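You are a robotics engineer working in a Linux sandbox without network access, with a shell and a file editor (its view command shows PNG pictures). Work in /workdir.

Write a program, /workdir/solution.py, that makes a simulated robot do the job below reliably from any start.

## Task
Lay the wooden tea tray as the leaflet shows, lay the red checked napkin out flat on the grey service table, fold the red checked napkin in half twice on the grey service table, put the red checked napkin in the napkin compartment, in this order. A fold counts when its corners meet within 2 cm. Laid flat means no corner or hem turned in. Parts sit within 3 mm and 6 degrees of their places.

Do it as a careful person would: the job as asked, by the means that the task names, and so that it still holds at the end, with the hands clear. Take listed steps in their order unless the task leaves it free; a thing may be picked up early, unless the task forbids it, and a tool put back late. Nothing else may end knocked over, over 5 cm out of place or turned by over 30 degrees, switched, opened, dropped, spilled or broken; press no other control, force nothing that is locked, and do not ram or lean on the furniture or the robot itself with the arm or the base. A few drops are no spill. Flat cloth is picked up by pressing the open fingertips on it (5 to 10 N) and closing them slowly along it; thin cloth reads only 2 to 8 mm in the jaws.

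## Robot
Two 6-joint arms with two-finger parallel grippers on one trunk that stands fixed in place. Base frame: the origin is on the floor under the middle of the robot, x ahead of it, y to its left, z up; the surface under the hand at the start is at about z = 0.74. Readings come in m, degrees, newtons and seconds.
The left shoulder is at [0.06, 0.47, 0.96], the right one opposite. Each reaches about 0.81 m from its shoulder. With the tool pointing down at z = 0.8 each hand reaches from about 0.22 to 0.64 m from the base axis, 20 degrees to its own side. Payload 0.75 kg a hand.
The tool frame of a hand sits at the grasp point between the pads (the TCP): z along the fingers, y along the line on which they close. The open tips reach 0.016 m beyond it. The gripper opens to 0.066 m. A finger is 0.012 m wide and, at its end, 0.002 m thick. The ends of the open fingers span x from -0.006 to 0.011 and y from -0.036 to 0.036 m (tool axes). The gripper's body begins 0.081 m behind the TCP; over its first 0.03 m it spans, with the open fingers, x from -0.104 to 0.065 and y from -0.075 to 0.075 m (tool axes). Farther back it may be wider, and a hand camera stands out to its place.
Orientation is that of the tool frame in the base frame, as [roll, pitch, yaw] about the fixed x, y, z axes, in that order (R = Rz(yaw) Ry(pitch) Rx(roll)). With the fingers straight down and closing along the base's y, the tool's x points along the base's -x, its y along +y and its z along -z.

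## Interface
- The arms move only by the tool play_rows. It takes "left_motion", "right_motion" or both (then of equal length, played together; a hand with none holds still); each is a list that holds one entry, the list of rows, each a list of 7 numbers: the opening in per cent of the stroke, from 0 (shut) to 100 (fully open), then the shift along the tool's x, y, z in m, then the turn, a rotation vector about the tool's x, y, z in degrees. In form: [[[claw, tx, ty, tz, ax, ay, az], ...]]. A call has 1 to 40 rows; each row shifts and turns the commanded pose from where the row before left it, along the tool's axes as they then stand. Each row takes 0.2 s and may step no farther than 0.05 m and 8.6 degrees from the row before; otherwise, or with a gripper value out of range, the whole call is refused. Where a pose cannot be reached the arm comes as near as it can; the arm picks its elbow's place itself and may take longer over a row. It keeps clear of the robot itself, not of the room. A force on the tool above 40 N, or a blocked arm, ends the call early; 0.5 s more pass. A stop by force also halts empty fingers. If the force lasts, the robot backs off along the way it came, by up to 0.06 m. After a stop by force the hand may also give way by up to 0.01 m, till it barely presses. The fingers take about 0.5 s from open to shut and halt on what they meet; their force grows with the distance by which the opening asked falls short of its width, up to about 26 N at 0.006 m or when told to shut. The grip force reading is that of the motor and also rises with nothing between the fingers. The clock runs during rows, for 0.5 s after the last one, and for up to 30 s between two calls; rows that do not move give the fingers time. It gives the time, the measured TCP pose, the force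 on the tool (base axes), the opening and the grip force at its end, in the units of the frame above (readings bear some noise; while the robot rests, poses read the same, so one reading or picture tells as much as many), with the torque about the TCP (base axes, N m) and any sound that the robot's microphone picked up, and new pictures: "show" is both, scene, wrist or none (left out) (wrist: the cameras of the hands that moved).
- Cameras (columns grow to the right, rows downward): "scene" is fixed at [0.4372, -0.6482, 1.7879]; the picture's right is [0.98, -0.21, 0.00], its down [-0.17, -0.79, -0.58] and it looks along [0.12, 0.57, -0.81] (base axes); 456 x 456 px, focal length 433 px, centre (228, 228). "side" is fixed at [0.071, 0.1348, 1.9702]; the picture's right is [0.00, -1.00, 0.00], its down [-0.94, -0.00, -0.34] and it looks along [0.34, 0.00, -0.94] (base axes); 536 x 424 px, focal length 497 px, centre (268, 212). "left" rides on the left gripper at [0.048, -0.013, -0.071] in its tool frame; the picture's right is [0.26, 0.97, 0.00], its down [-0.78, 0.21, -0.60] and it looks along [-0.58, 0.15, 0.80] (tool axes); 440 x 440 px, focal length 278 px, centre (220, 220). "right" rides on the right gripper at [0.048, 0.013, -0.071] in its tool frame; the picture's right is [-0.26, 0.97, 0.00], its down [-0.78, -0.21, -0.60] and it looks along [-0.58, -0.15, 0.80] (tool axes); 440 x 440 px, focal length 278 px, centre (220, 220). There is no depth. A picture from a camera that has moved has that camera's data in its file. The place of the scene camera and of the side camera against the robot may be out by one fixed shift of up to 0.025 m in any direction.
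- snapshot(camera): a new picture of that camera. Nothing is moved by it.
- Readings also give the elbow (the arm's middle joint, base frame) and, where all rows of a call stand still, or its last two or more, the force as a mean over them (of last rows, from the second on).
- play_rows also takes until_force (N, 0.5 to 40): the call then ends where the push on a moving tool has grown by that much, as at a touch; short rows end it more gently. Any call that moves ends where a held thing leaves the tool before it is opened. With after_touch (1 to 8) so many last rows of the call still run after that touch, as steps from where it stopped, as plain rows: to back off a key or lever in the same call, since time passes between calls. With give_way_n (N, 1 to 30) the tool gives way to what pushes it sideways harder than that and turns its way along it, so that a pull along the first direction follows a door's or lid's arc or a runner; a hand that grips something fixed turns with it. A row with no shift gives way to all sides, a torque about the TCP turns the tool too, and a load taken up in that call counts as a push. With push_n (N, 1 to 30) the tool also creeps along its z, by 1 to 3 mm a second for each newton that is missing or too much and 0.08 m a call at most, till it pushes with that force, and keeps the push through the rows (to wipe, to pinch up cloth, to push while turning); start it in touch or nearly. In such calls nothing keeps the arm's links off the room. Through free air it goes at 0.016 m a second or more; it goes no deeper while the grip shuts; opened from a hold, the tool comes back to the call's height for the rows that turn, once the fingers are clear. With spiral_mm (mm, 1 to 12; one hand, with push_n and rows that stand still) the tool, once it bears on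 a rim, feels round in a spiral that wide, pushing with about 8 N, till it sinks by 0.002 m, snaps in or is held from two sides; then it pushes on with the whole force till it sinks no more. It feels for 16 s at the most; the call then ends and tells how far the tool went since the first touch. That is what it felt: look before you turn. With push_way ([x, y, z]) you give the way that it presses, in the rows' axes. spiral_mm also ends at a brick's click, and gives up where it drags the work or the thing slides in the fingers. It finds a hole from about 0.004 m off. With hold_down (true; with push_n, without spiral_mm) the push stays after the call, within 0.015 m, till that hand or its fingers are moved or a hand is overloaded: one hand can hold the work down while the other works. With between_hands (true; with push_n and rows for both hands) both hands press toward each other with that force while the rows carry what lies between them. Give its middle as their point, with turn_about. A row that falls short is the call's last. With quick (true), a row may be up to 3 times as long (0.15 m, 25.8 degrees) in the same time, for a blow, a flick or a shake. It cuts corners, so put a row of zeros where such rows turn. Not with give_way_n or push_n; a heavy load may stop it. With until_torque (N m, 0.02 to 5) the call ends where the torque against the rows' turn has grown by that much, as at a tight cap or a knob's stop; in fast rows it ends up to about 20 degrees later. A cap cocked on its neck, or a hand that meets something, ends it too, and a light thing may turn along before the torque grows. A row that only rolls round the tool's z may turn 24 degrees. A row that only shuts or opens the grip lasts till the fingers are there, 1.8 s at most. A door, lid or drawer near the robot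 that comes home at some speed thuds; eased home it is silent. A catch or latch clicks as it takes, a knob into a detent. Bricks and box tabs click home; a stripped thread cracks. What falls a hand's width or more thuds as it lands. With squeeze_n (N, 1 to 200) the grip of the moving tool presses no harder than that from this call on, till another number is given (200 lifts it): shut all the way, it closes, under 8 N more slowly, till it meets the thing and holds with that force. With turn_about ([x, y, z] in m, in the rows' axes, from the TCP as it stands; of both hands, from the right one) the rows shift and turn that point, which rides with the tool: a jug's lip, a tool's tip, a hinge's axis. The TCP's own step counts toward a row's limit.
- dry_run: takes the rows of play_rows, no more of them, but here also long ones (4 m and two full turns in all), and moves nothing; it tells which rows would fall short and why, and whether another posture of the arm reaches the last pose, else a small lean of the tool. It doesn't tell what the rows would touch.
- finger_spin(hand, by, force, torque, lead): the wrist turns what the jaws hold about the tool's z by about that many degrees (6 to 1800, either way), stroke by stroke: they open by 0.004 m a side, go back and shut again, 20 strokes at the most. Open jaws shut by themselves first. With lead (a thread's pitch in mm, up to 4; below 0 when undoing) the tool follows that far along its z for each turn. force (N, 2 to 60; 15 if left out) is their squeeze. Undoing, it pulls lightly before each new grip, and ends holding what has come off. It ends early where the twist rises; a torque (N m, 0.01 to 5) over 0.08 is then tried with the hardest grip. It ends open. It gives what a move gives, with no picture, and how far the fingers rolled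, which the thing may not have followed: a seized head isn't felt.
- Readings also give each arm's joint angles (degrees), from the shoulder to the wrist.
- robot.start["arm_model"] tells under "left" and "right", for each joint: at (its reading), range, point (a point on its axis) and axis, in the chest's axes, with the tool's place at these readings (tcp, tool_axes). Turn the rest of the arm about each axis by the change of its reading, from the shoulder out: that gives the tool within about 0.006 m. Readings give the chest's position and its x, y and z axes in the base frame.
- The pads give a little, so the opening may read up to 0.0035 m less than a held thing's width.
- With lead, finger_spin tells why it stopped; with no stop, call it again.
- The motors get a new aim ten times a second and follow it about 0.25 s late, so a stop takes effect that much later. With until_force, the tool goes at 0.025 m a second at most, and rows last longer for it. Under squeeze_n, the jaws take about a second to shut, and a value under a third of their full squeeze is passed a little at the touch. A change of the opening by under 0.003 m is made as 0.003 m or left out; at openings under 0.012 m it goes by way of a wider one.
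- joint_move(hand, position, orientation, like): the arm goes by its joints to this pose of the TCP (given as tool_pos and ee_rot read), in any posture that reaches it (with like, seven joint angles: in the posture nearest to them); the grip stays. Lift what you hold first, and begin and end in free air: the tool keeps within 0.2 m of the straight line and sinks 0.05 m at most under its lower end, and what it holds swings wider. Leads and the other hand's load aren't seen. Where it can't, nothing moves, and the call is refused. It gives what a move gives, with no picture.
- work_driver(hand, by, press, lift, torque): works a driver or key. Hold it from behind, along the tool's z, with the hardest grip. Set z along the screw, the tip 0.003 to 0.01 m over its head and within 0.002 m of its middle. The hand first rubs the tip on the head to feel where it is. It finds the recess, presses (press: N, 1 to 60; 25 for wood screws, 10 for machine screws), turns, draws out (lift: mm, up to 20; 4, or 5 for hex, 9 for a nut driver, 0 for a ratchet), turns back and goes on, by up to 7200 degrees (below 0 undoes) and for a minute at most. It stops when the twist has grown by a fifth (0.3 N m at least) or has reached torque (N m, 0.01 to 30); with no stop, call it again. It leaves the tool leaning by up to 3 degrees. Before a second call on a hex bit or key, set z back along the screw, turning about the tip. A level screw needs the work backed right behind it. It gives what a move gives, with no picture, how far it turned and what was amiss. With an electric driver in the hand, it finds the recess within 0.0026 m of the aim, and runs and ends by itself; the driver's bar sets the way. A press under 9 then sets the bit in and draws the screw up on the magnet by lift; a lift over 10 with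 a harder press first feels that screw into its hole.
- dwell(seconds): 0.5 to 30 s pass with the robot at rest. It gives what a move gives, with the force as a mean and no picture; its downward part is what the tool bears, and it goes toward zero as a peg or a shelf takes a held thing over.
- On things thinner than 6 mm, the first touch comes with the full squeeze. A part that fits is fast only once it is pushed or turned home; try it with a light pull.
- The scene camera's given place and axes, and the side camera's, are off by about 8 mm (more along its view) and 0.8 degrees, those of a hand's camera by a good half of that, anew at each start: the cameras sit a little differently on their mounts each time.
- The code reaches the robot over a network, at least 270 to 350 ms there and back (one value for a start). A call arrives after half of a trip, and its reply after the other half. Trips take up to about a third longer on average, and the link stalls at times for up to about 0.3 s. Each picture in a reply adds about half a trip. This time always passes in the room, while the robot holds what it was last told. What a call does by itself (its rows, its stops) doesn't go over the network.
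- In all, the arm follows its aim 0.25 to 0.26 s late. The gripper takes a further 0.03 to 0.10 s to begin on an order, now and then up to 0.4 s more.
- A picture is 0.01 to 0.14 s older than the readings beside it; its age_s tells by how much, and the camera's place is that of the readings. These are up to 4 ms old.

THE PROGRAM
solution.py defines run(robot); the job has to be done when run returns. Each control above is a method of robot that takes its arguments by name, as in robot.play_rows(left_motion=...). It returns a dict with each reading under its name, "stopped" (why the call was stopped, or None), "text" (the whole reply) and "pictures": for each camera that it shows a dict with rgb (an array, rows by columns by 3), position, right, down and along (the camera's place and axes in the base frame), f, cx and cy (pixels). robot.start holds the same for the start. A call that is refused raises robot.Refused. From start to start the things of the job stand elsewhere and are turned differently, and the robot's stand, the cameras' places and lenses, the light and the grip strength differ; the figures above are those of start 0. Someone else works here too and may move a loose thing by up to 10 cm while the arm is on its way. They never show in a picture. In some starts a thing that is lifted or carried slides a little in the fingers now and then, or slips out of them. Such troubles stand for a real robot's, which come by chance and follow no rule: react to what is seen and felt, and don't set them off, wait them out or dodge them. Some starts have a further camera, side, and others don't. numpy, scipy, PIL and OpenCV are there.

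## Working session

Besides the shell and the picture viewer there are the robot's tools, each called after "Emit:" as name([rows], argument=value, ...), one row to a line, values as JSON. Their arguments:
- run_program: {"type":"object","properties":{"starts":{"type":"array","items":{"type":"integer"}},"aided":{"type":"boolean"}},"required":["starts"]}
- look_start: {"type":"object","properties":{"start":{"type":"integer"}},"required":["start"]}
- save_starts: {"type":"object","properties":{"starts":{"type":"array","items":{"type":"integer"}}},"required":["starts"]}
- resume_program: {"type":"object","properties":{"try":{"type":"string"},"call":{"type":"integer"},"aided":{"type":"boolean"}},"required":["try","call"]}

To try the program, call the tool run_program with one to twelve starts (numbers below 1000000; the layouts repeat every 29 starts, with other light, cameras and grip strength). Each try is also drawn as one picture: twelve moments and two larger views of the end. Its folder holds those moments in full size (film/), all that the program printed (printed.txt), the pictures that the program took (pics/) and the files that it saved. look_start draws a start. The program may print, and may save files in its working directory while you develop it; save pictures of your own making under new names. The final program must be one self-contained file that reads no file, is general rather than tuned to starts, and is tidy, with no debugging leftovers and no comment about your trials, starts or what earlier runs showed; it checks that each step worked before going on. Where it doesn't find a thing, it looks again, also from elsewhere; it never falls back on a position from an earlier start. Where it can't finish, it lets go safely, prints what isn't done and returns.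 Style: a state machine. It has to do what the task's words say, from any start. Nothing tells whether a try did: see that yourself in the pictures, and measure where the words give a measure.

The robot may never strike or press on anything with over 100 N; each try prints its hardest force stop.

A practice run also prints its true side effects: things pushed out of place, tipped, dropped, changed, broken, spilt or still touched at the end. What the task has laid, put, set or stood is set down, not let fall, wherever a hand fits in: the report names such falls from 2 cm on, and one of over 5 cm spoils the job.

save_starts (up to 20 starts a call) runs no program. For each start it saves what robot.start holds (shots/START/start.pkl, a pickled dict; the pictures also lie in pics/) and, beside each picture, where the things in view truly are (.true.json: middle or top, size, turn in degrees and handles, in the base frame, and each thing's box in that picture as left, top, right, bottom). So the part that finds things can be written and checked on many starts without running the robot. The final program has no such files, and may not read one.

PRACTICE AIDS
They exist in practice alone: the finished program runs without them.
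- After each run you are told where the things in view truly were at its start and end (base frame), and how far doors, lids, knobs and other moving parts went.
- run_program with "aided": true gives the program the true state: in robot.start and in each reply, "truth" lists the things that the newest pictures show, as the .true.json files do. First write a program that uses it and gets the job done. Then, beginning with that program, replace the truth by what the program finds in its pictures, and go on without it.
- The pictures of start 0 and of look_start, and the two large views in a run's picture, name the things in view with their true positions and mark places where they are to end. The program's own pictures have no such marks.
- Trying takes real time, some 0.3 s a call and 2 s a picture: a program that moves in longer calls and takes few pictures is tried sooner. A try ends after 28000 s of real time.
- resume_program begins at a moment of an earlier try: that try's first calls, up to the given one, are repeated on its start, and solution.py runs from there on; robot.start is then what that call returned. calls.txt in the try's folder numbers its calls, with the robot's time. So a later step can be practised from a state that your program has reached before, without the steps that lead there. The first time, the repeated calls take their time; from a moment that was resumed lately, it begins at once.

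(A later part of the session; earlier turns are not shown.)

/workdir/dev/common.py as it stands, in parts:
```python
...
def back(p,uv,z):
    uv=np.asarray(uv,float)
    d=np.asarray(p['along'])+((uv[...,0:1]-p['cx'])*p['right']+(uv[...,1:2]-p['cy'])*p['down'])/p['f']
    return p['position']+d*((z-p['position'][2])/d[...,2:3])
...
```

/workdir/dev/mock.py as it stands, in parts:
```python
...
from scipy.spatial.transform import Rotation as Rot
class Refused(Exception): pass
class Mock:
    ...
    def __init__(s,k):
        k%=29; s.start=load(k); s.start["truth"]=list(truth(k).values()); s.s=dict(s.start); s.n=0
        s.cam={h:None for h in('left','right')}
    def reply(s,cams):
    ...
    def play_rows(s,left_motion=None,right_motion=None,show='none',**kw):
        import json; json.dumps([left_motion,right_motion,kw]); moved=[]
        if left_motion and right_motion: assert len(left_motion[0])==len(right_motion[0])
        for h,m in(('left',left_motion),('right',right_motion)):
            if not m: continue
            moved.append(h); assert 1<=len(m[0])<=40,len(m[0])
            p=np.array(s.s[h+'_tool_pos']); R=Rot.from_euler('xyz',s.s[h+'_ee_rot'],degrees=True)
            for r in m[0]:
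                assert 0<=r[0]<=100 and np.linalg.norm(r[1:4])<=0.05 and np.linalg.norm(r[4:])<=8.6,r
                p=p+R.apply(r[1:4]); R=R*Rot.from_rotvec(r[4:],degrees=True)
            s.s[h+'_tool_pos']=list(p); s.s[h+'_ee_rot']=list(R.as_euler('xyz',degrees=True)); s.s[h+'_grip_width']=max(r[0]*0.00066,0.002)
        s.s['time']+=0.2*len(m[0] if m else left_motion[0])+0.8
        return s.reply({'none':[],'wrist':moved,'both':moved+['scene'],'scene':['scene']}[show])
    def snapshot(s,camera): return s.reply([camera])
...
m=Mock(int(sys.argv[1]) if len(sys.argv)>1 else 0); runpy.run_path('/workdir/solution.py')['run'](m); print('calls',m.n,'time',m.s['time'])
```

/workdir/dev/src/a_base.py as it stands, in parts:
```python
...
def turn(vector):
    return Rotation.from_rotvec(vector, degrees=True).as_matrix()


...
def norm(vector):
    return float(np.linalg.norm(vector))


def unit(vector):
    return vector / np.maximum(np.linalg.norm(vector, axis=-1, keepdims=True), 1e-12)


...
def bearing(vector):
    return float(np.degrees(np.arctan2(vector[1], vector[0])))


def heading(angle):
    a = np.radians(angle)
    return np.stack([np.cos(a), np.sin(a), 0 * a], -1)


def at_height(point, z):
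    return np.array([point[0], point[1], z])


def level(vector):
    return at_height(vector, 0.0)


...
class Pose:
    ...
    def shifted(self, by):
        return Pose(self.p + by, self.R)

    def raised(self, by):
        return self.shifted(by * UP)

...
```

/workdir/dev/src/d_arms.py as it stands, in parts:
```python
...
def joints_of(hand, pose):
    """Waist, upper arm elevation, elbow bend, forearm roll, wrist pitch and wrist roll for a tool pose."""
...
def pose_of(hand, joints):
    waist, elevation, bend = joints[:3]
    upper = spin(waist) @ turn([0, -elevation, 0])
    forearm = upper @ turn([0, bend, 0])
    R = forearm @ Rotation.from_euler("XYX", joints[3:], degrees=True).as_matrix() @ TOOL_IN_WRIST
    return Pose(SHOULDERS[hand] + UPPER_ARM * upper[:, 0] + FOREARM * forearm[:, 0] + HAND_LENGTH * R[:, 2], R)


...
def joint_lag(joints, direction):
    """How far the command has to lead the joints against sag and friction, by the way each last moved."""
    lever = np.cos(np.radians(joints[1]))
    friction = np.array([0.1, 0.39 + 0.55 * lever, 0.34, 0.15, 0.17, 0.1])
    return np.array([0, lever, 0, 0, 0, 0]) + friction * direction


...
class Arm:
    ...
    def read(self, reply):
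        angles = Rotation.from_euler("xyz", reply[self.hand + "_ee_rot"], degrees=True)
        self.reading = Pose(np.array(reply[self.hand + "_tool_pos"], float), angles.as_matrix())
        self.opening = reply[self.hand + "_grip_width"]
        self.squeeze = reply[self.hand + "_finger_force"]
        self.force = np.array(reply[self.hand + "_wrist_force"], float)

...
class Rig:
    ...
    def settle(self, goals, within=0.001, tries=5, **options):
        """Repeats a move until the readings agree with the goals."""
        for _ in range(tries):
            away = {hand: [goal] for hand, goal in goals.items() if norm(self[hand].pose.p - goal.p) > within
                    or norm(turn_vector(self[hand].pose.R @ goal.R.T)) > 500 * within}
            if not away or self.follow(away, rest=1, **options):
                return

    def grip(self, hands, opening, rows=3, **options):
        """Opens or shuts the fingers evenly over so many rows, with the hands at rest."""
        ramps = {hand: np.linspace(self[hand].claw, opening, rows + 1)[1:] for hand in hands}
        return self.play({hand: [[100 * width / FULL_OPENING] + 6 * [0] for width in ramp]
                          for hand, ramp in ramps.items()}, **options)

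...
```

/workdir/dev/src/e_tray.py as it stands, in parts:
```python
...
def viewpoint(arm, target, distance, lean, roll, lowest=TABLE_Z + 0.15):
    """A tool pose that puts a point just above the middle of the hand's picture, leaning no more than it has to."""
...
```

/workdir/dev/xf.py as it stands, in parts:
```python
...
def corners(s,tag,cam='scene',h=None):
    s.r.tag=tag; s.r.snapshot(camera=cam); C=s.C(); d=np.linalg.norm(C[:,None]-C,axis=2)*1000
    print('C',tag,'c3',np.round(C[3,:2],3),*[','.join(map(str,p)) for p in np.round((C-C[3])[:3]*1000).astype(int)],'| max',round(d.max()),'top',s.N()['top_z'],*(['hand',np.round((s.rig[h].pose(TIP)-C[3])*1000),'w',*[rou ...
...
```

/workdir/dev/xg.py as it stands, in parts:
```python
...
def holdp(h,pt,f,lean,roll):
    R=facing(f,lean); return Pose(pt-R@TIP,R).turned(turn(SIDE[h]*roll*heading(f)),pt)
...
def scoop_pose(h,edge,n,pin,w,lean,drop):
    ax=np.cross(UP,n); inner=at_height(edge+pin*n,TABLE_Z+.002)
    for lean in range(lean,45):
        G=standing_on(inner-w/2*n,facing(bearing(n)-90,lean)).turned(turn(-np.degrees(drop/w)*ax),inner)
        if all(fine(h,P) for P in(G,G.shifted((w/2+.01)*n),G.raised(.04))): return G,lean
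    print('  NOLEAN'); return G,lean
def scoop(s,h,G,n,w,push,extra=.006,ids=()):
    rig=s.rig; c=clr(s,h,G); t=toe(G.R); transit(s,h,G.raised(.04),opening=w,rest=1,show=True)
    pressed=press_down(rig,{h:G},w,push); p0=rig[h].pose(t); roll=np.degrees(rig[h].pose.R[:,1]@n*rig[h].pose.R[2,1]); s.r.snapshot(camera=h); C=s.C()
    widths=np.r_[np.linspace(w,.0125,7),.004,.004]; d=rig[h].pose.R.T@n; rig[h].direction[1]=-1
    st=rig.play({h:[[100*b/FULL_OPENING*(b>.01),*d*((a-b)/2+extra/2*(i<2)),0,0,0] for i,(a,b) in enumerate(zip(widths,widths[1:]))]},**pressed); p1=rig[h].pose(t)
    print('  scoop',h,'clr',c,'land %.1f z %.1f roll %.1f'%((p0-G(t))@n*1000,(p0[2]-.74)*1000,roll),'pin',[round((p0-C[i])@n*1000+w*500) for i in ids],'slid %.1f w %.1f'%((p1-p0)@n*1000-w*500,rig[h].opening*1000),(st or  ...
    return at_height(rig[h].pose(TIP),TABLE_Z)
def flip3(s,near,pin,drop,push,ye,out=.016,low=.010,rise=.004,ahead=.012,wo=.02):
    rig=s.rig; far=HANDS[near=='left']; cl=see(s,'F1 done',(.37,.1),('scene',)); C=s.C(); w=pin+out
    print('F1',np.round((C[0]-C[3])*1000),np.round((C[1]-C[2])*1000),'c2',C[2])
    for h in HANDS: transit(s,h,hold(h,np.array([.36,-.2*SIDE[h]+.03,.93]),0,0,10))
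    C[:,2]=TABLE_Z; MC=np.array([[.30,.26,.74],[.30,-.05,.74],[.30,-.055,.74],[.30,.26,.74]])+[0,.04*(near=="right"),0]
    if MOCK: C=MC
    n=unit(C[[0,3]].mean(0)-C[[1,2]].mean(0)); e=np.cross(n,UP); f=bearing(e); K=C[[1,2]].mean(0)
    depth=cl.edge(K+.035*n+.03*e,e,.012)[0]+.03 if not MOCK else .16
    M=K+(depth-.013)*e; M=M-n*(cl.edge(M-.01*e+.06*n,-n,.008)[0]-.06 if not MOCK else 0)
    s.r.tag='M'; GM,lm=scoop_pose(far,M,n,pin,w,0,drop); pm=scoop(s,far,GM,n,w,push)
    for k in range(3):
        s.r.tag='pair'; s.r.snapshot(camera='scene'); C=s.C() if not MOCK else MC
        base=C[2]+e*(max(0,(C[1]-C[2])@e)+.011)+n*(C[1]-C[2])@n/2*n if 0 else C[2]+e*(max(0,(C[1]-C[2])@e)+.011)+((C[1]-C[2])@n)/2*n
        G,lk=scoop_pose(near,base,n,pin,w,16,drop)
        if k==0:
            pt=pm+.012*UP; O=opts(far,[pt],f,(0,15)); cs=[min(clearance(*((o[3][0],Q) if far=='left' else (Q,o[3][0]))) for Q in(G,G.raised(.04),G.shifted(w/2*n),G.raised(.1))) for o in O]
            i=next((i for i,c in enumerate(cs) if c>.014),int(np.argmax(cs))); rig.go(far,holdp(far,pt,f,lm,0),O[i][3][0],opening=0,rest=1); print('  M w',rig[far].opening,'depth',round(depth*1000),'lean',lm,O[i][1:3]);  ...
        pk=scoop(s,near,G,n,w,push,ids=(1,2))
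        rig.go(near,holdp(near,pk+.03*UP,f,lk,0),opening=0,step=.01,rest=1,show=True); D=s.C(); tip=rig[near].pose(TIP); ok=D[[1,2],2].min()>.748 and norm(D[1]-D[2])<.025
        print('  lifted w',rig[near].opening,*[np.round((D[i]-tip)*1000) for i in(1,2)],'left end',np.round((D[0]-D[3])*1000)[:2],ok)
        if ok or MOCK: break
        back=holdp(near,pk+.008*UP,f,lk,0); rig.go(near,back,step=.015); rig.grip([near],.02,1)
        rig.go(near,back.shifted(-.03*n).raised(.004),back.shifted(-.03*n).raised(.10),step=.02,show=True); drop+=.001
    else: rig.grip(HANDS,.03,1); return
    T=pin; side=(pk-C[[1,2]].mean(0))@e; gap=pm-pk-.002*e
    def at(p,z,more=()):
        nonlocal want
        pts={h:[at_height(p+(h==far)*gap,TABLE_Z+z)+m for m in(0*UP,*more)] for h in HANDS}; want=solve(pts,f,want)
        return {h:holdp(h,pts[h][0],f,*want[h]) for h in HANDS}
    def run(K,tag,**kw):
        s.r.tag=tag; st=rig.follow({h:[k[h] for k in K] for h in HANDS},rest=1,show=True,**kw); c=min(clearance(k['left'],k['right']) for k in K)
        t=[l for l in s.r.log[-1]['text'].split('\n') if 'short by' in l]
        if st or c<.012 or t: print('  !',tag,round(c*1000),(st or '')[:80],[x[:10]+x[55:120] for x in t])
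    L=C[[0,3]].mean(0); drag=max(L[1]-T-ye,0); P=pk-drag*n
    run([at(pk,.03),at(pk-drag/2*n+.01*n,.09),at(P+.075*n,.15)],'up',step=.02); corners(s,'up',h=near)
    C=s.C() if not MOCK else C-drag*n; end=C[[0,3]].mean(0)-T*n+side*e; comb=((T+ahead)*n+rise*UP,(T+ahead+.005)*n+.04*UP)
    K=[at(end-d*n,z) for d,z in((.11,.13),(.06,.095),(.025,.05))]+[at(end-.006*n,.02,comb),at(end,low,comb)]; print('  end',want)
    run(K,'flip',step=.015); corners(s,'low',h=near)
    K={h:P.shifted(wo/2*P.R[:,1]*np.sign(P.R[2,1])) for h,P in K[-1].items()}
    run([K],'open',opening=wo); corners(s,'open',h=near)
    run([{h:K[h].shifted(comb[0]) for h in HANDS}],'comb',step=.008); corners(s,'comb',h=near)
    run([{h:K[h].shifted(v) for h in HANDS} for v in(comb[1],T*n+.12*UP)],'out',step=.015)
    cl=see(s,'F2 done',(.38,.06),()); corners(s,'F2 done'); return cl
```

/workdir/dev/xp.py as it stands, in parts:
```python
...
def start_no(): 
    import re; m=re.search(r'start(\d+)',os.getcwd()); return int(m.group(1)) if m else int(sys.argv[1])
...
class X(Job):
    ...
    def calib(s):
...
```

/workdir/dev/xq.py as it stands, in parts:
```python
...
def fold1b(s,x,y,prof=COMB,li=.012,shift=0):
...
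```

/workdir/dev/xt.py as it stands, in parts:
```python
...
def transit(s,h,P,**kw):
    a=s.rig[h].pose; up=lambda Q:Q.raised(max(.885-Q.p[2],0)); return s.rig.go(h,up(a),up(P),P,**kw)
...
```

```bash
cd /workdir/dev; python3 - <<'E'
s=open('xg.py').read()
s=s.replace("def flip3(s,near,pin,drop,push,ye,out=.016,","def flip3(s,near,pin,drop,push,ye,mpin,out=.012,")
s=s.replace("GM,lm=scoop_pose(far,M,n,pin,w,0,drop); pm=scoop(s,far,GM,n,w,push)","GM,lm=scoop_pose(far,M,n,mpin,mpin+out,0,.0015); pm=scoop(s,far,GM,n,mpin+out,8,.014)")
s=s.replace("pk=scoop(s,near,G,n,w,push,ids=(1,2))","pk=scoop(s,near,G,n,w,push,.003,ids=(1,2))")
s=s.replace("back.shifted(-.03*n).raised(.004),back.shifted(-.03*n).raised(.10),step=.02,show=True); drop+=.001","back.shifted(-pin*n).raised(.004),back.shifted(-pin*n).raised(.10),step=.02,show=True)")
s=s.replace("T=pin; side=(pk-C[[1,2]].mean(0))@e; gap=pm-pk-.002*e","T=pin; side=(pk-C[[1,2]].mean(0))@e; gap0=pm-pk-.002*e; gap1=gap0@e*e+(pin-mpin)*n; gap=gap0")
s=s.replace("    run([at(pk,.03),at(pk-drag/2*n+.01*n,.09),at(P+.075*n,.15)],'up',step=.02); corners(s,'up',h=near)","    K=[at(pk,.03),at(pk-drag/2*n+.01*n,.09)]; gap=(gap0+gap1)/2; run(K+[at(P+.075*n,.15-pin/3)],'up',step=.02); corners(s,'up',h=near); gap=gap1")
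s=s.replace("((.11,.13),(.06,.095),(.025,.05))","((.09,.115),(.05,.085),(.02,.045))")
s=s.replace("    run(K,'flip',step=.015); corners(s,'low',h=near)","    run(K[:-1],'flip',step=.015); rig.settle(K[-2],.002,2); run(K[-1:],'flip',step=.006); corners(s,'low',h=near)")
s+='''
def carry2(s,cl,mode):
    rig=s.rig; h='right'; box=s.tray(COMPARTMENT); transit(s,'left',PARKED['left']); Y=np.array([0,1.,0])
    def log(t):
        s.r.tag='C '+t; s.r.snapshot(camera='scene'); C=s.C(); P=C-C[3]; print('  K',t,*['%d,%d'%tuple(p[:2]) for p in np.round(P[:3]*1000)],'w',round(rig[h].opening*1e4),'top',s.N()['top_z'])
    if mode in 'ac':
        n=heading(cl.yaw+90); edge=cl.centre-n*cl.edge(cl.centre,-n,.015)[0]; pin=.018 if mode=='a' else .045; goal=Y
    else:
        edge=cl.corners[np.argmax(cl.corners@[1,-1,0])]; n=unit(level(cl.centre-edge)); pin=.035; goal=heading(135)
    w=pin+.014; G,l=scoop_pose(h,edge,n,pin,w,8 if mode in 'ac' else 18,.003); s.r.tag='C scoop'
    p=scoop(s,h,G,n,w,7,.003); log('shut'); one=lambda q,z,d=goal:holdp(h,at_height(q,TABLE_Z+z),bearing(d)-90,l,0)
    rig.go(h,one(p,.035,n),opening=0,step=.01,rest=1,show=True); log('lift')
    if mode in 'ac':
        E=box-(.088-pin)*Y; rig.go(h,one(box+.16*Y,.05),step=.02,rest=1); log('drag'); rig.go(h,one(box+.07*Y,.05),one(box-.02*Y,.04),one(E,.018),step=.02,rest=1)
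    elif mode=='b':
        E=box-(.117-pin)*goal; rig.go(h,one(p+.03*n,.12,n),one(p+.12*n,.2,n),one(p+.15*n,.25,n),one(E+.21*goal,.25),step=.025,rest=3); log('drag')
        rig.go(h,*[one(E+d*goal,z) for d,z in((.2,.2),(.13,.165),(.075,.11),(.03,.05),(0,.018))],step=.02,rest=1)
    else:
        E=box-(.117-pin)*goal; rig.go(h,one(E+.14*goal,.08),step=.02,rest=1); log('drag'); rig.go(h,one(E+.05*goal,.06),one(E,.018),step=.02,rest=1)
    log('low'); P=one(E,.018); rig.grip([h],.022,2); rig.go(h,P.shifted(-pin*.7*goal).raised(.022),P.shifted(-pin*.7*goal).raised(.12),step=.012)
    s.r.tag='C done'; rig.go(h,viewpoint(rig[h],box,.28,0,0),opening=FULL_OPENING,rest=1,show=True); rig.go(h,PARKED[h]); log('done')
'''
open('xg.py','w').write(s)
E
cat > ../solution.py <<'E'
import sys; sys.path.insert(0,'/workdir/dev')
from harness import wrap as hwrap
from xg import *
V={9:(.048,.002,10,.025,'a'),17:(.048,.002,10,.048,'b'),21:(.048,.003,8,.025,'c'),25:(.048,.003,8,.048,'d'),37:(.042,.002,10,.025,'b'),38:(.042,.002,10,.042,'a'),
   44:(.042,.003,8,.025,'d'),46:(.042,.003,8,.042,'c'),50:(.053,.002,10,.025,'b'),54:(.053,.002,10,.035,'c'),69:(.053,.003,8,.035,'d'),70:(.053,.003,8,.035,'a')}
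def main(robot):
    s=X(robot); s.calib(); rig=s.rig; k=start_no(); v=V[k]; print(v)
    fold1b(s,.44,.125)
    cl=flip3(s,'right',*v[:3],.085,v[3])
    if cl: carry2(s,cl,v[4])
    print('done')
run=hwrap(main)
E
for k in 9 17 21 25; do python3 mock.py $k; grep "NO\|!\|end {\|scoop\|M w\|Err" /tmp/mock/out.txt | cut -c1-200 ; done
```

```text
Traceback (most recent call last):
  File "/workdir/dev/harness.py", line 27, in run
    try: fn(r)
         ~~^^^
  File "/workdir/solution.py", line 9, in main
    cl=flip3(s,'right',*v[:3],.085,v[3])
  File "/workdir/dev/xg.py", line 67, in flip3
    run([K],'open',opening=wo); corners(s,'open',h=near)
    ~~~^^^^^^^^^^^^^^^^^^^^^^^
  File "/workdir/dev/xg.py", line 58, in run
    s.r.tag=tag; st=rig.follow({h:[k[h] for k in K] for h in HANDS},rest=1,show=True,**kw); c=min(clearance(k['left'],k['right']) for k in K)
                    ~~~~~~~~~~^^^^^^^^^^^^^^^^^^^^^^^^^^^^^^^^^^^^^^^^^^^^^^^^^^^^^^^^^^^^
  File "/workdir/dev/src/d_arms.py", line 150, in follow
    stopped = self.play({hand: rows[hand][part] for hand in paths}, show and part[-1] == total - 1, **options)
  File "/workdir/dev/src/d_arms.py", line 123, in play
    reply = self.robot.play_rows(**motions, show="wrist" if show else "none", **options)
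  File "/workdir/dev/harness.py", line 21, in g
    t=time.time(); r=f(**kw); s.n+=1; s._add(name,kw,r,time.time()-t); return r
                     ~^^^^^^
  File "/workdir/dev/mock.py", line 23, in play_rows
    assert 0<=r[0]<=100 and np.linalg.norm(r[1:4])<=0.05 and np.linalg.norm(r[4:])<=8.6,r
           ^^^^^^^^^^^^^^^^^^^^^^^^^^^^^^^^^^^^^^^^^^^^^^^^^^^^^^^^^^^^^^^^^^^^^^^^^^^^
AssertionError: [30.30303, -0.010933, 0.039512, -0.028693, -3.624305, -0.933193, 0.495907]
AssertionError: [30.30303, -0.010933, 0.039512, -0.028693, -3.624305, -0.933193, 0.495907] | real 2
calls 43 time 89.00000000000001
  scoop left clr 97 land 1.9 z -2.8 roll 2.1 pin [] slid 11.4 w 2.0 
  M w 0.002 depth 160 lean 22 (-5, 25)
  scoop right clr 36 land -2.9 z -2.5 roll 2.1 pin [159, 85] slid 0.6 w 2.0 
  end {'left': (0, 30), 'right': (20, 25)}
AssertionError: [30.30303, -0.010933, 0.039512, -0.028693, -3.624305, -0.933193, 0.495907]
done | real 2
calls 70 time 140.79999999999998
  scoop left clr 110 land 2.3 z -2.5 roll 1.2 pin [] slid 12.4 w 2.0 
  M w 0.002 depth 160 lean 17 (0, 15)
  scoop right clr 40 land -3.3 z -2.8 roll 2.1 pin [120, 46] slid 0.8 w 2.0 
  end {'left': (10, 25), 'right': (20, 25)}
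  scoop right clr 483 land 2.4 z -0.1 roll 3.5 pin [] slid 1.0 w 2.0 
done | real 2
calls 70 time 135.80000000000004
  scoop left clr 97 land 2.0 z -2.8 roll 2.1 pin [] slid 12.1 w 2.0 
  M w 0.002 depth 160 lean 22 (-5, 20)
  scoop right clr 33 land -2.8 z -2.8 roll 3.1 pin [68, 60] slid 0.6 w 2.0 
  end {'left': (0, 30), 'right': (20, 25)}
  scoop right clr 385 land 0.4 z -0.2 roll 2.8 pin [] slid 0.7 w 2.0 
Traceback (most recent call last):
  File "/workdir/dev/harness.py", line 27, in run
    try: fn(r)
         ~~^^^
  File "/workdir/solution.py", line 9, in main
    cl=flip3(s,'right',*v[:3],.085,v[3])
  File "/workdir/dev/xg.py", line 67, in flip3
    run([K],'open',opening=wo); corners(s,'open',h=near)
    ~~~^^^^^^^^^^^^^^^^^^^^^^^
  File "/workdir/dev/xg.py", line 58, in run
    s.r.tag=tag; st=rig.follow({h:[k[h] for k in K] for h in HANDS},rest=1,show=True,**kw); c=min(clearance(k['left'],k['right']) for k in K)
                    ~~~~~~~~~~^^^^^^^^^^^^^^^^^^^^^^^^^^^^^^^^^^^^^^^^^^^^^^^^^^^^^^^^^^^^
  File "/workdir/dev/src/d_arms.py", line 150, in follow
    stopped = self.play({hand: rows[hand][part] for hand in paths}, show and part[-1] == total - 1, **options)
  File "/workdir/dev/src/d_arms.py", line 123, in play
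    reply = self.robot.play_rows(**motions, show="wrist" if show else "none", **options)
  File "/workdir/dev/harness.py", line 21, in g
    t=time.time(); r=f(**kw); s.n+=1; s._add(name,kw,r,time.time()-t); return r
                     ~^^^^^^
  File "/workdir/dev/mock.py", line 23, in play_rows
    assert 0<=r[0]<=100 and np.linalg.norm(r[1:4])<=0.05 and np.linalg.norm(r[4:])<=8.6,r
           ^^^^^^^^^^^^^^^^^^^^^^^^^^^^^^^^^^^^^^^^^^^^^^^^^^^^^^^^^^^^^^^^^^^^^^^^^^^^
AssertionError: [30.30303, -0.011571, 0.039931, -0.029014, -3.623949, -0.958367, 0.618359]
AssertionError: [30.30303, -0.011571, 0.039931, -0.029014, -3.623949, -0.958367, 0.618359] | real 2
calls 43 time 88.00000000000001
  scoop left clr 110 land 2.2 z -2.8 roll 1.2 pin [] slid 13.8 w 2.0 
  M w 0.002 depth 160 lean 17 (0, 15)
  scoop right clr 42 land 0.7 z -0.2 roll 2.8 pin [69, 136] slid 1.1 w 2.0 
  end {'left': (5, 25), 'right': (20, 25)}
AssertionError: [30.30303, -0.011571, 0.039931, -0.029014, -3.623949, -0.958367, 0.618359]
```

```bash
cd /workdir/dev; python3 - <<'E'
s=open('mock.py').read()
s=s.replace("class Refused","import lib as B\nclass Refused")
s=s.replace("        s.cam={h:None for h in('left','right')}","        s.dir={h:np.zeros(6) for h in('left','right')}")
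a=s.index("            for r in m[0]:"); b=s.index("            s.s[h+'_tool_pos']=list(p)")
s=s[:a]+'''            j=B.joints_of(h,B.Pose(p,R.as_matrix())); c=B.pose_of(h,j+B.joint_lag(j,s.dir[h]))
            for r in m[0]:
                assert 0<=r[0]<=100 and np.linalg.norm(r[1:4])<=0.05 and np.linalg.norm(r[4:])<=8.6,r
                c=c@B.Pose(np.array(r[1:4]),B.turn(r[4:])); cj=B.joints_of(h,c); k=cj
                for _ in range(3): lo,hi=cj-B.joint_lag(k,np.ones(6)),cj-B.joint_lag(k,-np.ones(6)); k=np.clip(j,lo,hi)
                j=k; s.dir[h]=1-2*(j-lo)/(hi-lo)
            P=B.pose_of(h,j); p,R=P.p,Rot.from_matrix(P.R)
'''+s[b:]
open('mock.py','w').write(s)
E
for k in 9 17 21 25; do python3 mock.py $k; grep "NO\|!\|scoop\|Err" /tmp/mock/out.txt | cut -c1-200 ; done 2>&1 | tail -24
```

```text
done | real 2
calls 67 time 132.60000000000002
  scoop left clr 99 land 5.4 z -17.0 roll 2.6 pin [] slid 12.3 w 2.0 
  scoop right clr 32 land -3.3 z -7.2 roll 1.7 pin [158, 84] slid -1.1 w 2.0 
  scoop right clr 406 land -2.6 z -6.5 roll 5.2 pin [] slid -1.6 w 2.0 
done | real 2
calls 67 time 135.0
  scoop left clr 112 land 5.6 z -16.5 roll 1.7 pin [] slid 12.9 w 2.0 
  scoop right clr 36 land -3.5 z -7.3 roll 1.7 pin [120, 46] slid -1.1 w 2.0 
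  scoop right clr 486 land -1.3 z -3.7 roll 3.6 pin [] slid -1.3 w 2.0 
done | real 2
calls 67 time 132.00000000000003
  scoop left clr 99 land 5.0 z -15.1 roll 2.5 pin [] slid 13.5 w 2.0 
  scoop right clr 32 land -2.8 z -7.2 roll 2.7 pin [68, 60] slid -1.3 w 2.0 
  scoop right clr 387 land -2.8 z -7.0 roll 2.7 pin [] slid -1.5 w 2.0 
done | real 2
calls 68 time 130.8
  scoop left clr 112 land 4.9 z -14.0 roll 1.6 pin [] slid 15.2 w 2.0 
  scoop right clr 39 land -2.2 z -5.9 roll 2.7 pin [66, 133] slid 1.2 w 2.0 
  scoop right clr 486 land -1.3 z -3.5 roll 3.6 pin [] slid -0.1 w 2.0 
```

Emit:
run_program(starts=[9,17,21,25,37,38,44,46,50,54,69,70], aided=true)

```text
start 9: the program ran to its end; ended at 165 s after 70 calls; force stops 0; side effects: none; picture: runs/019_start9/film.png
truly, at the start (base frame, m): small steel teapot middle [0.533, 0.534, 0.78], turned -125.0 degrees; tea infuser middle [0.425, 0.307, 0.764], turned 35.0 degrees; teapot lid middle [0.285, 0.337, 0.755], turned 0.0 degrees; clay cup middle [0.36, 0.516, 0.771], turned 153.0 degrees; red checked napkin middle [0.439, 0.065, 0.74], its own corners [[0.236, 0.186, 0.741], [0.317, -0.126, 0.741], [0.631, -0.052, 0.741], [0.55, 0.261, 0.741]], 100% lying open; grey service table top [0.57, 0.09, 0.74], turned -90.0 degrees; napkin compartment top [0.369, -0.255, 0.746], turned -90.0 degrees; wooden tea tray middle [0.438, -0.255, 0.753], turned -90.0 degrees
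truly, at the end (base frame, m): small steel teapot middle [0.533, 0.534, 0.78], turned -125.0 degrees; tea infuser middle [0.426, 0.334, 0.764], turned 46.0 degrees; teapot lid middle [0.285, 0.337, 0.755], turned 0.0 degrees; clay cup middle [0.36, 0.516, 0.771], turned 153.0 degrees; red checked napkin middle [0.357, -0.255, 0.749], its own corners [[0.281, -0.187, 0.748], [0.293, -0.16, 0.751], [0.285, -0.171, 0.76], [0.291, -0.191, 0.746]], 29% lying open; grey service table top [0.57, 0.09, 0.74], turned -90.0 degrees; napkin compartment top [0.369, -0.255, 0.746], turned -90.0 degrees; wooden tea tray middle [0.438, -0.255, 0.753], turned -90.0 degrees; locking collar middle [0.405, -0.82, 0.747], turned -90.0 degrees; arm hub middle [0.495, -0.775, 0.752], turned -90.0 degrees
done | real 640

start 17: the program ran to its end; ended at 198 s after 95 calls; force stops 1, the hardest at 40 N; side effects: none; picture: runs/019_start17/film.png
truly, at the start (base frame, m): small steel teapot middle [0.604, 0.325, 0.78], turned -82.0 degrees; tea infuser middle [0.387, 0.353, 0.764], turned -89.0 degrees; teapot lid middle [0.368, 0.518, 0.755], turned 15.0 degrees; clay cup middle [0.497, 0.596, 0.771], turned 27.0 degrees; red checked napkin middle [0.412, 0.103, 0.74], its own corners [[0.209, 0.225, 0.74], [0.289, -0.088, 0.741], [0.604, -0.014, 0.741], [0.523, 0.299, 0.741]], 100% lying open; grey service table top [0.57, 0.09, 0.74], turned -90.0 degrees; napkin compartment top [0.369, -0.255, 0.746], turned -90.0 degrees; wooden tea tray middle [0.438, -0.255, 0.753], turned -90.0 degrees
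truly, at the end (base frame, m): small steel teapot middle [0.604, 0.325, 0.78], turned -82.0 degrees; tea infuser middle [0.387, 0.353, 0.764], turned -89.0 degrees; teapot lid middle [0.368, 0.518, 0.755], turned 15.0 degrees; clay cup middle [0.497, 0.596, 0.771], turned 27.0 degrees; red checked napkin middle [0.399, 0.091, 0.746], its own corners [[0.319, 0.144, 0.741], [0.334, 0.156, 0.76], [0.317, 0.146, 0.746], [0.343, 0.158, 0.741]], 27% lying open; grey service table top [0.57, 0.09, 0.74], turned -90.0 degrees; napkin compartment top [0.369, -0.255, 0.746], turned -90.0 degrees; wooden tea tray middle [0.438, -0.255, 0.753], turned -90.0 degrees; locking collar middle [0.405, -0.82, 0.747], turned -90.0 degrees; arm hub middle [0.495, -0.775, 0.752], turned -90.0 degrees
done | real 794

start 21: the program ran to its end; ended at 160 s after 69 calls; force stops 0; side effects: none; picture: runs/019_start21/film.png
truly, at the start (base frame, m): small steel teapot middle [0.552, 0.508, 0.78], turned -7.0 degrees; tea infuser middle [0.471, 0.34, 0.764], turned 47.0 degrees; teapot lid middle [0.632, 0.29, 0.755], turned 68.0 degrees; clay cup middle [0.289, 0.48, 0.771], turned 123.0 degrees; red checked napkin middle [0.453, 0.127, 0.74], its own corners [[0.279, 0.287, 0.741], [0.294, -0.035, 0.741], [0.617, -0.027, 0.741], [0.602, 0.296, 0.741]], 100% lying open; grey service table top [0.57, 0.09, 0.74], turned -90.0 degrees; napkin compartment top [0.369, -0.255, 0.746], turned -90.0 degrees; wooden tea tray middle [0.438, -0.255, 0.753], turned -90.0 degrees
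truly, at the end (base frame, m): small steel teapot middle [0.552, 0.508, 0.78], turned -7.0 degrees; tea infuser middle [0.473, 0.349, 0.764], turned 44.0 degrees; teapot lid middle [0.632, 0.29, 0.755], turned 68.0 degrees; clay cup middle [0.289, 0.48, 0.771], turned 123.0 degrees; red checked napkin middle [0.358, -0.245, 0.75], its own corners [[0.278, -0.175, 0.747], [0.29, -0.172, 0.759], [0.279, -0.187, 0.748], [0.289, -0.175, 0.747]], 27% lying open; grey service table top [0.57, 0.09, 0.74], turned -90.0 degrees; napkin compartment top [0.369, -0.255, 0.746], turned -90.0 degrees; wooden tea tray middle [0.438, -0.255, 0.753], turned -90.0 degrees; locking collar middle [0.405, -0.82, 0.747], turned -90.0 degrees; arm hub middle [0.495, -0.775, 0.752], turned -90.0 degrees
done | real 631

start 25: the program ran to its end; ended at 179 s after 79 calls; force stops 0; side effects: none; picture: runs/019_start25/film.png
truly, at the start (base frame, m): small steel teapot middle [0.621, 0.435, 0.78], turned 65.0 degrees; tea infuser middle [0.486, 0.322, 0.764], turned 172.0 degrees; teapot lid middle [0.316, 0.312, 0.755], turned 99.0 degrees; clay cup middle [0.493, 0.578, 0.771], turned -99.0 degrees; red checked napkin middle [0.468, 0.088, 0.74], its own corners [[0.337, 0.285, 0.741], [0.276, -0.033, 0.741], [0.592, -0.1, 0.741], [0.653, 0.217, 0.741]], 100% lying open; grey service table top [0.57, 0.09, 0.74], turned -90.0 degrees; napkin compartment top [0.369, -0.255, 0.746], turned -90.0 degrees; wooden tea tray middle [0.438, -0.255, 0.753], turned -90.0 degrees
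truly, at the end (base frame, m): small steel teapot middle [0.621, 0.435, 0.78], turned 65.0 degrees; tea infuser middle [0.486, 0.322, 0.764], turned 172.0 degrees; teapot lid middle [0.316, 0.312, 0.755], turned 99.0 degrees; clay cup middle [0.493, 0.578, 0.771], turned -99.0 degrees; red checked napkin middle [0.364, -0.261, 0.751], its own corners [[0.303, -0.184, 0.747], [0.297, -0.176, 0.765], [0.291, -0.194, 0.762], [0.312, -0.19, 0.747]], 28% lying open; grey service table top [0.57, 0.09, 0.74], turned -90.0 degrees; napkin compartment top [0.369, -0.255, 0.746], turned -90.0 degrees; wooden tea tray middle [0.438, -0.255, 0.753], turned -90.0 degrees; locking collar middle [0.405, -0.82, 0.747], turned -90.0 degrees; arm hub middle [0.495, -0.775, 0.752], turned -90.0 degrees
done | real 726

start 37: the program ran to its end; ended at 174 s after 71 calls; force stops 0; side effects: none; picture: runs/019_start37/film.png
truly, at the start (base frame, m): small steel teapot middle [0.56, 0.443, 0.78], turned 32.0 degrees; tea infuser middle [0.292, 0.388, 0.764], turned -69.0 degrees; teapot lid middle [0.387, 0.442, 0.755], turned -68.0 degrees; clay cup middle [0.42, 0.318, 0.771], turned -158.0 degrees; red checked napkin middle [0.433, 0.08, 0.741], its own corners [[0.254, 0.235, 0.741], [0.279, -0.087, 0.741], [0.601, -0.069, 0.744], [0.576, 0.253, 0.741]], 100% lying open; grey service table top [0.52, 0.04, 0.74], turned -90.0 degrees; napkin compartment top [0.319, -0.305, 0.746], turned -90.0 degrees; wooden tea tray middle [0.388, -0.305, 0.753], turned -90.0 degrees
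truly, at the end (base frame, m): small steel teapot middle [0.56, 0.443, 0.78], turned 32.0 degrees; tea infuser middle [0.292, 0.388, 0.764], turned -69.0 degrees; teapot lid middle [0.387, 0.442, 0.755], turned -68.0 degrees; clay cup middle [0.422, 0.319, 0.771], turned -154.0 degrees; red checked napkin middle [0.322, -0.324, 0.753], its own corners [[0.244, -0.255, 0.747], [0.253, -0.254, 0.753], [0.255, -0.263, 0.757], [0.247, -0.266, 0.747]], 25% lying open; grey service table top [0.52, 0.04, 0.74], turned -90.0 degrees; napkin compartment top [0.319, -0.305, 0.746], turned -90.0 degrees; wooden tea tray middle [0.388, -0.305, 0.753], turned -90.0 degrees; arm hub middle [0.445, -0.825, 0.752], turned -90.0 degrees
done | real 686

start 38: the program ran to its end; ended at 158 s after 71 calls; force stops 0; side effects: none; picture: runs/019_start38/film.png
truly, at the start (base frame, m): small steel teapot middle [0.533, 0.534, 0.78], turned -125.0 degrees; tea infuser middle [0.425, 0.307, 0.764], turned 35.0 degrees; teapot lid middle [0.285, 0.337, 0.755], turned 0.0 degrees; clay cup middle [0.36, 0.516, 0.771], turned 153.0 degrees; red checked napkin middle [0.439, 0.065, 0.74], its own corners [[0.236, 0.186, 0.741], [0.317, -0.126, 0.741], [0.631, -0.052, 0.741], [0.55, 0.261, 0.741]], 100% lying open; grey service table top [0.57, 0.09, 0.74], turned -90.0 degrees; napkin compartment top [0.369, -0.255, 0.746], turned -90.0 degrees; wooden tea tray middle [0.438, -0.255, 0.753], turned -90.0 degrees
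truly, at the end (base frame, m): small steel teapot middle [0.533, 0.534, 0.78], turned -125.0 degrees; tea infuser middle [0.429, 0.314, 0.764], turned 46.0 degrees; teapot lid middle [0.285, 0.337, 0.755], turned 0.0 degrees; clay cup middle [0.36, 0.516, 0.771], turned 153.0 degrees; red checked napkin middle [0.363, -0.244, 0.75], its own corners [[0.276, -0.173, 0.747], [0.298, -0.146, 0.747], [0.306, -0.179, 0.753], [0.292, -0.173, 0.747]], 29% lying open; grey service table top [0.57, 0.09, 0.74], turned -90.0 degrees; napkin compartment top [0.369, -0.255, 0.746], turned -90.0 degrees; wooden tea tray middle [0.438, -0.255, 0.753], turned -90.0 degrees; locking collar middle [0.405, -0.82, 0.747], turned -90.0 degrees; arm hub middle [0.495, -0.775, 0.752], turned -90.0 degrees
done | real 631

start 44: the program ran to its end; ended at 138 s after 63 calls; force stops 0; side effects: bt napkin is still touched; picture: runs/019_start44/film.png
truly, at the start (base frame, m): small steel teapot middle [0.591, 0.38, 0.78], turned -140.0 degrees; tea infuser middle [0.345, 0.328, 0.764], turned -103.0 degrees; teapot lid middle [0.457, 0.404, 0.755], turned -177.0 degrees; clay cup middle [0.439, 0.546, 0.771], turned 44.0 degrees; red checked napkin middle [0.467, 0.069, 0.74], its own corners [[0.267, 0.196, 0.741], [0.339, -0.119, 0.741], [0.655, -0.053, 0.746], [0.583, 0.262, 0.741]], 100% lying open; grey service table top [0.57, 0.09, 0.74], turned -90.0 degrees; napkin compartment top [0.369, -0.255, 0.746], turned -90.0 degrees; wooden tea tray middle [0.438, -0.255, 0.753], turned -90.0 degrees
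truly, at the end (base frame, m): small steel teapot middle [0.591, 0.38, 0.78], turned -140.0 degrees; tea infuser middle [0.345, 0.328, 0.764], turned -103.0 degrees; teapot lid middle [0.457, 0.404, 0.755], turned -177.0 degrees; clay cup middle [0.439, 0.546, 0.771], turned 44.0 degrees; red checked napkin middle [0.377, 0.12, 0.744], its own corners [[0.265, 0.257, 0.741], [0.345, -0.047, 0.758], [0.331, -0.017, 0.741], [0.288, 0.271, 0.741]], 47% lying open; grey service table top [0.57, 0.09, 0.74], turned -90.0 degrees; napkin compartment top [0.369, -0.255, 0.746], turned -90.0 degrees; wooden tea tray middle [0.438, -0.255, 0.753], turned -90.0 degrees; tea tray leaflet middle [0.745, -0.227, 0.873], turned -87.0 degrees
done | real 586

start 46: the program ran to its end; ended at 213 s after 93 calls; force stops 0; side effects: none; picture: runs/019_start46/film.png
truly, at the start (base frame, m): small steel teapot middle [0.604, 0.325, 0.78], turned -82.0 degrees; tea infuser middle [0.387, 0.353, 0.764], turned -89.0 degrees; teapot lid middle [0.368, 0.518, 0.755], turned 15.0 degrees; clay cup middle [0.497, 0.596, 0.771], turned 27.0 degrees; red checked napkin middle [0.412, 0.103, 0.74], its own corners [[0.209, 0.225, 0.74], [0.289, -0.088, 0.741], [0.604, -0.014, 0.741], [0.523, 0.299, 0.741]], 100% lying open; grey service table top [0.57, 0.09, 0.74], turned -90.0 degrees; napkin compartment top [0.369, -0.255, 0.746], turned -90.0 degrees; wooden tea tray middle [0.438, -0.255, 0.753], turned -90.0 degrees
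truly, at the end (base frame, m): small steel teapot middle [0.604, 0.325, 0.78], turned -82.0 degrees; tea infuser middle [0.387, 0.353, 0.764], turned -89.0 degrees; teapot lid middle [0.368, 0.518, 0.755], turned 15.0 degrees; clay cup middle [0.497, 0.596, 0.771], turned 27.0 degrees; red checked napkin middle [0.365, -0.248, 0.754], its own corners [[0.306, -0.184, 0.748], [0.308, -0.156, 0.762], [0.309, -0.202, 0.75], [0.317, -0.17, 0.747]], 26% lying open; grey service table top [0.57, 0.09, 0.74], turned -90.0 degrees; napkin compartment top [0.369, -0.255, 0.746], turned -90.0 degrees; wooden tea tray middle [0.438, -0.255, 0.753], turned -90.0 degrees; locking collar middle [0.405, -0.82, 0.747], turned -90.0 degrees; arm hub middle [0.495, -0.775, 0.752], turned -90.0 degrees
done | real 842

start 50: the program ran to its end; ended at 172 s after 72 calls; force stops 0; side effects: none; picture: runs/019_start50/film.png
truly, at the start (base frame, m): small steel teapot middle [0.552, 0.508, 0.78], turned -7.0 degrees; tea infuser middle [0.471, 0.34, 0.764], turned 47.0 degrees; teapot lid middle [0.632, 0.29, 0.755], turned 68.0 degrees; clay cup middle [0.289, 0.48, 0.771], turned 123.0 degrees; red checked napkin middle [0.453, 0.127, 0.74], its own corners [[0.279, 0.287, 0.741], [0.294, -0.035, 0.741], [0.617, -0.027, 0.741], [0.602, 0.296, 0.741]], 100% lying open; grey service table top [0.57, 0.09, 0.74], turned -90.0 degrees; napkin compartment top [0.369, -0.255, 0.746], turned -90.0 degrees; wooden tea tray middle [0.438, -0.255, 0.753], turned -90.0 degrees; tea tray leaflet middle [0.768, 0.002, 0.873], turned -86.0 degrees
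truly, at the end (base frame, m): small steel teapot middle [0.552, 0.508, 0.78], turned -7.0 degrees; tea infuser middle [0.471, 0.34, 0.764], turned 47.0 degrees; teapot lid middle [0.632, 0.29, 0.755], turned 68.0 degrees; clay cup middle [0.289, 0.48, 0.771], turned 123.0 degrees; red checked napkin middle [0.371, -0.271, 0.752], its own corners [[0.303, -0.196, 0.747], [0.297, -0.19, 0.76], [0.304, -0.192, 0.759], [0.31, -0.204, 0.746]], 27% lying open; grey service table top [0.57, 0.09, 0.74], turned -90.0 degrees; napkin compartment top [0.369, -0.255, 0.746], turned -90.0 degrees; wooden tea tray middle [0.438, -0.255, 0.753], turned -90.0 degrees; locking collar middle [0.405, -0.82, 0.747], turned -90.0 degrees; arm hub middle [0.495, -0.775, 0.752], turned -90.0 degrees
done | real 653

start 54: the program ran to its end; ended at 215 s after 99 calls; force stops 0; side effects: none; picture: runs/019_start54/film.png
truly, at the start (base frame, m): small steel teapot middle [0.621, 0.435, 0.78], turned 65.0 degrees; tea infuser middle [0.486, 0.322, 0.764], turned 172.0 degrees; teapot lid middle [0.316, 0.312, 0.755], turned 99.0 degrees; clay cup middle [0.493, 0.578, 0.771], turned -99.0 degrees; red checked napkin middle [0.468, 0.088, 0.74], its own corners [[0.337, 0.285, 0.741], [0.276, -0.033, 0.741], [0.592, -0.1, 0.741], [0.653, 0.217, 0.741]], 100% lying open; grey service table top [0.57, 0.09, 0.74], turned -90.0 degrees; napkin compartment top [0.369, -0.255, 0.746], turned -90.0 degrees; wooden tea tray middle [0.438, -0.255, 0.753], turned -90.0 degrees
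truly, at the end (base frame, m): small steel teapot middle [0.621, 0.435, 0.78], turned 65.0 degrees; tea infuser middle [0.486, 0.322, 0.764], turned 172.0 degrees; teapot lid middle [0.316, 0.312, 0.755], turned 99.0 degrees; clay cup middle [0.493, 0.578, 0.771], turned -99.0 degrees; red checked napkin middle [0.358, -0.246, 0.753], its own corners [[0.296, -0.206, 0.746], [0.287, -0.168, 0.763], [0.284, -0.221, 0.76], [0.319, -0.193, 0.747]], 29% lying open; grey service table top [0.57, 0.09, 0.74], turned -90.0 degrees; napkin compartment top [0.369, -0.255, 0.746], turned -90.0 degrees; wooden tea tray middle [0.438, -0.255, 0.753], turned -90.0 degrees; locking collar middle [0.405, -0.82, 0.747], turned -90.0 degrees; arm hub middle [0.495, -0.775, 0.752], turned -90.0 degrees
done | real 897

start 69: the program ran to its end; ended at 161 s after 71 calls; force stops 0; side effects: none; picture: runs/019_start69/film.png
truly, at the start (base frame, m): small steel teapot middle [0.554, 0.366, 0.78], turned 119.0 degrees; tea infuser middle [0.407, 0.376, 0.764], turned -174.0 degrees; teapot lid middle [0.228, 0.207, 0.755], turned -99.0 degrees; clay cup middle [0.293, 0.43, 0.771], turned -39.0 degrees; red checked napkin middle [0.421, 0.075, 0.74], its own corners [[0.322, 0.29, 0.741], [0.212, -0.014, 0.741], [0.514, -0.13, 0.741], [0.624, 0.174, 0.741]], 100% lying open; grey service table top [0.52, 0.04, 0.74], turned -90.0 degrees; napkin compartment top [0.319, -0.305, 0.746], turned -90.0 degrees; wooden tea tray middle [0.388, -0.305, 0.753], turned -90.0 degrees; tea tray leaflet middle [0.698, -0.271, 0.873], turned -88.0 degrees
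truly, at the end (base frame, m): small steel teapot middle [0.554, 0.366, 0.78], turned 119.0 degrees; tea infuser middle [0.407, 0.376, 0.764], turned -174.0 degrees; teapot lid middle [0.242, 0.205, 0.755], turned -93.0 degrees; clay cup middle [0.293, 0.43, 0.771], turned -39.0 degrees; red checked napkin middle [0.324, -0.305, 0.749], its own corners [[0.258, -0.205, 0.747], [0.27, -0.212, 0.759], [0.261, -0.244, 0.751], [0.268, -0.212, 0.747]], 27% lying open; grey service table top [0.52, 0.04, 0.74], turned -90.0 degrees; napkin compartment top [0.319, -0.305, 0.746], turned -90.0 degrees; wooden tea tray middle [0.388, -0.305, 0.753], turned -90.0 degrees; arm hub middle [0.445, -0.825, 0.752], turned -90.0 degrees
done | real 615

start 70: the program ran to its end; ended at 177 s after 79 calls; force stops 0; side effects: none; picture: runs/019_start70/film.png
truly, at the start (base frame, m): small steel teapot middle [0.331, 0.482, 0.78], turned 155.0 degrees; tea infuser middle [0.491, 0.342, 0.764], turned 35.0 degrees; teapot lid middle [0.369, 0.279, 0.755], turned -64.0 degrees; clay cup middle [0.28, 0.373, 0.771], turned -2.0 degrees; red checked napkin middle [0.395, 0.083, 0.74], its own corners [[0.233, 0.255, 0.741], [0.226, -0.068, 0.741], [0.548, -0.082, 0.741], [0.556, 0.241, 0.741]], 100% lying open; grey service table top [0.52, 0.09, 0.74], turned -90.0 degrees; napkin compartment top [0.319, -0.255, 0.746], turned -90.0 degrees; wooden tea tray middle [0.388, -0.255, 0.753], turned -90.0 degrees; tea tray leaflet middle [0.727, -0.086, 0.873], turned -83.0 degrees
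truly, at the end (base frame, m): small steel teapot middle [0.331, 0.482, 0.78], turned 155.0 degrees; tea infuser middle [0.491, 0.342, 0.764], turned 35.0 degrees; teapot lid middle [0.369, 0.279, 0.755], turned -64.0 degrees; clay cup middle [0.28, 0.373, 0.771], turned -2.0 degrees; red checked napkin middle [0.317, -0.254, 0.75], its own corners [[0.239, -0.208, 0.747], [0.24, -0.152, 0.752], [0.257, -0.158, 0.749], [0.252, -0.212, 0.746]], 31% lying open; grey service table top [0.52, 0.09, 0.74], turned -90.0 degrees; napkin compartment top [0.319, -0.255, 0.746], turned -90.0 degrees; wooden tea tray middle [0.388, -0.255, 0.753], turned -90.0 degrees; arm hub middle [0.445, -0.775, 0.752], turned -90.0 degrees; locking collar middle [0.355, -0.82, 0.747], turned -90.0 degrees
done | real 859
```

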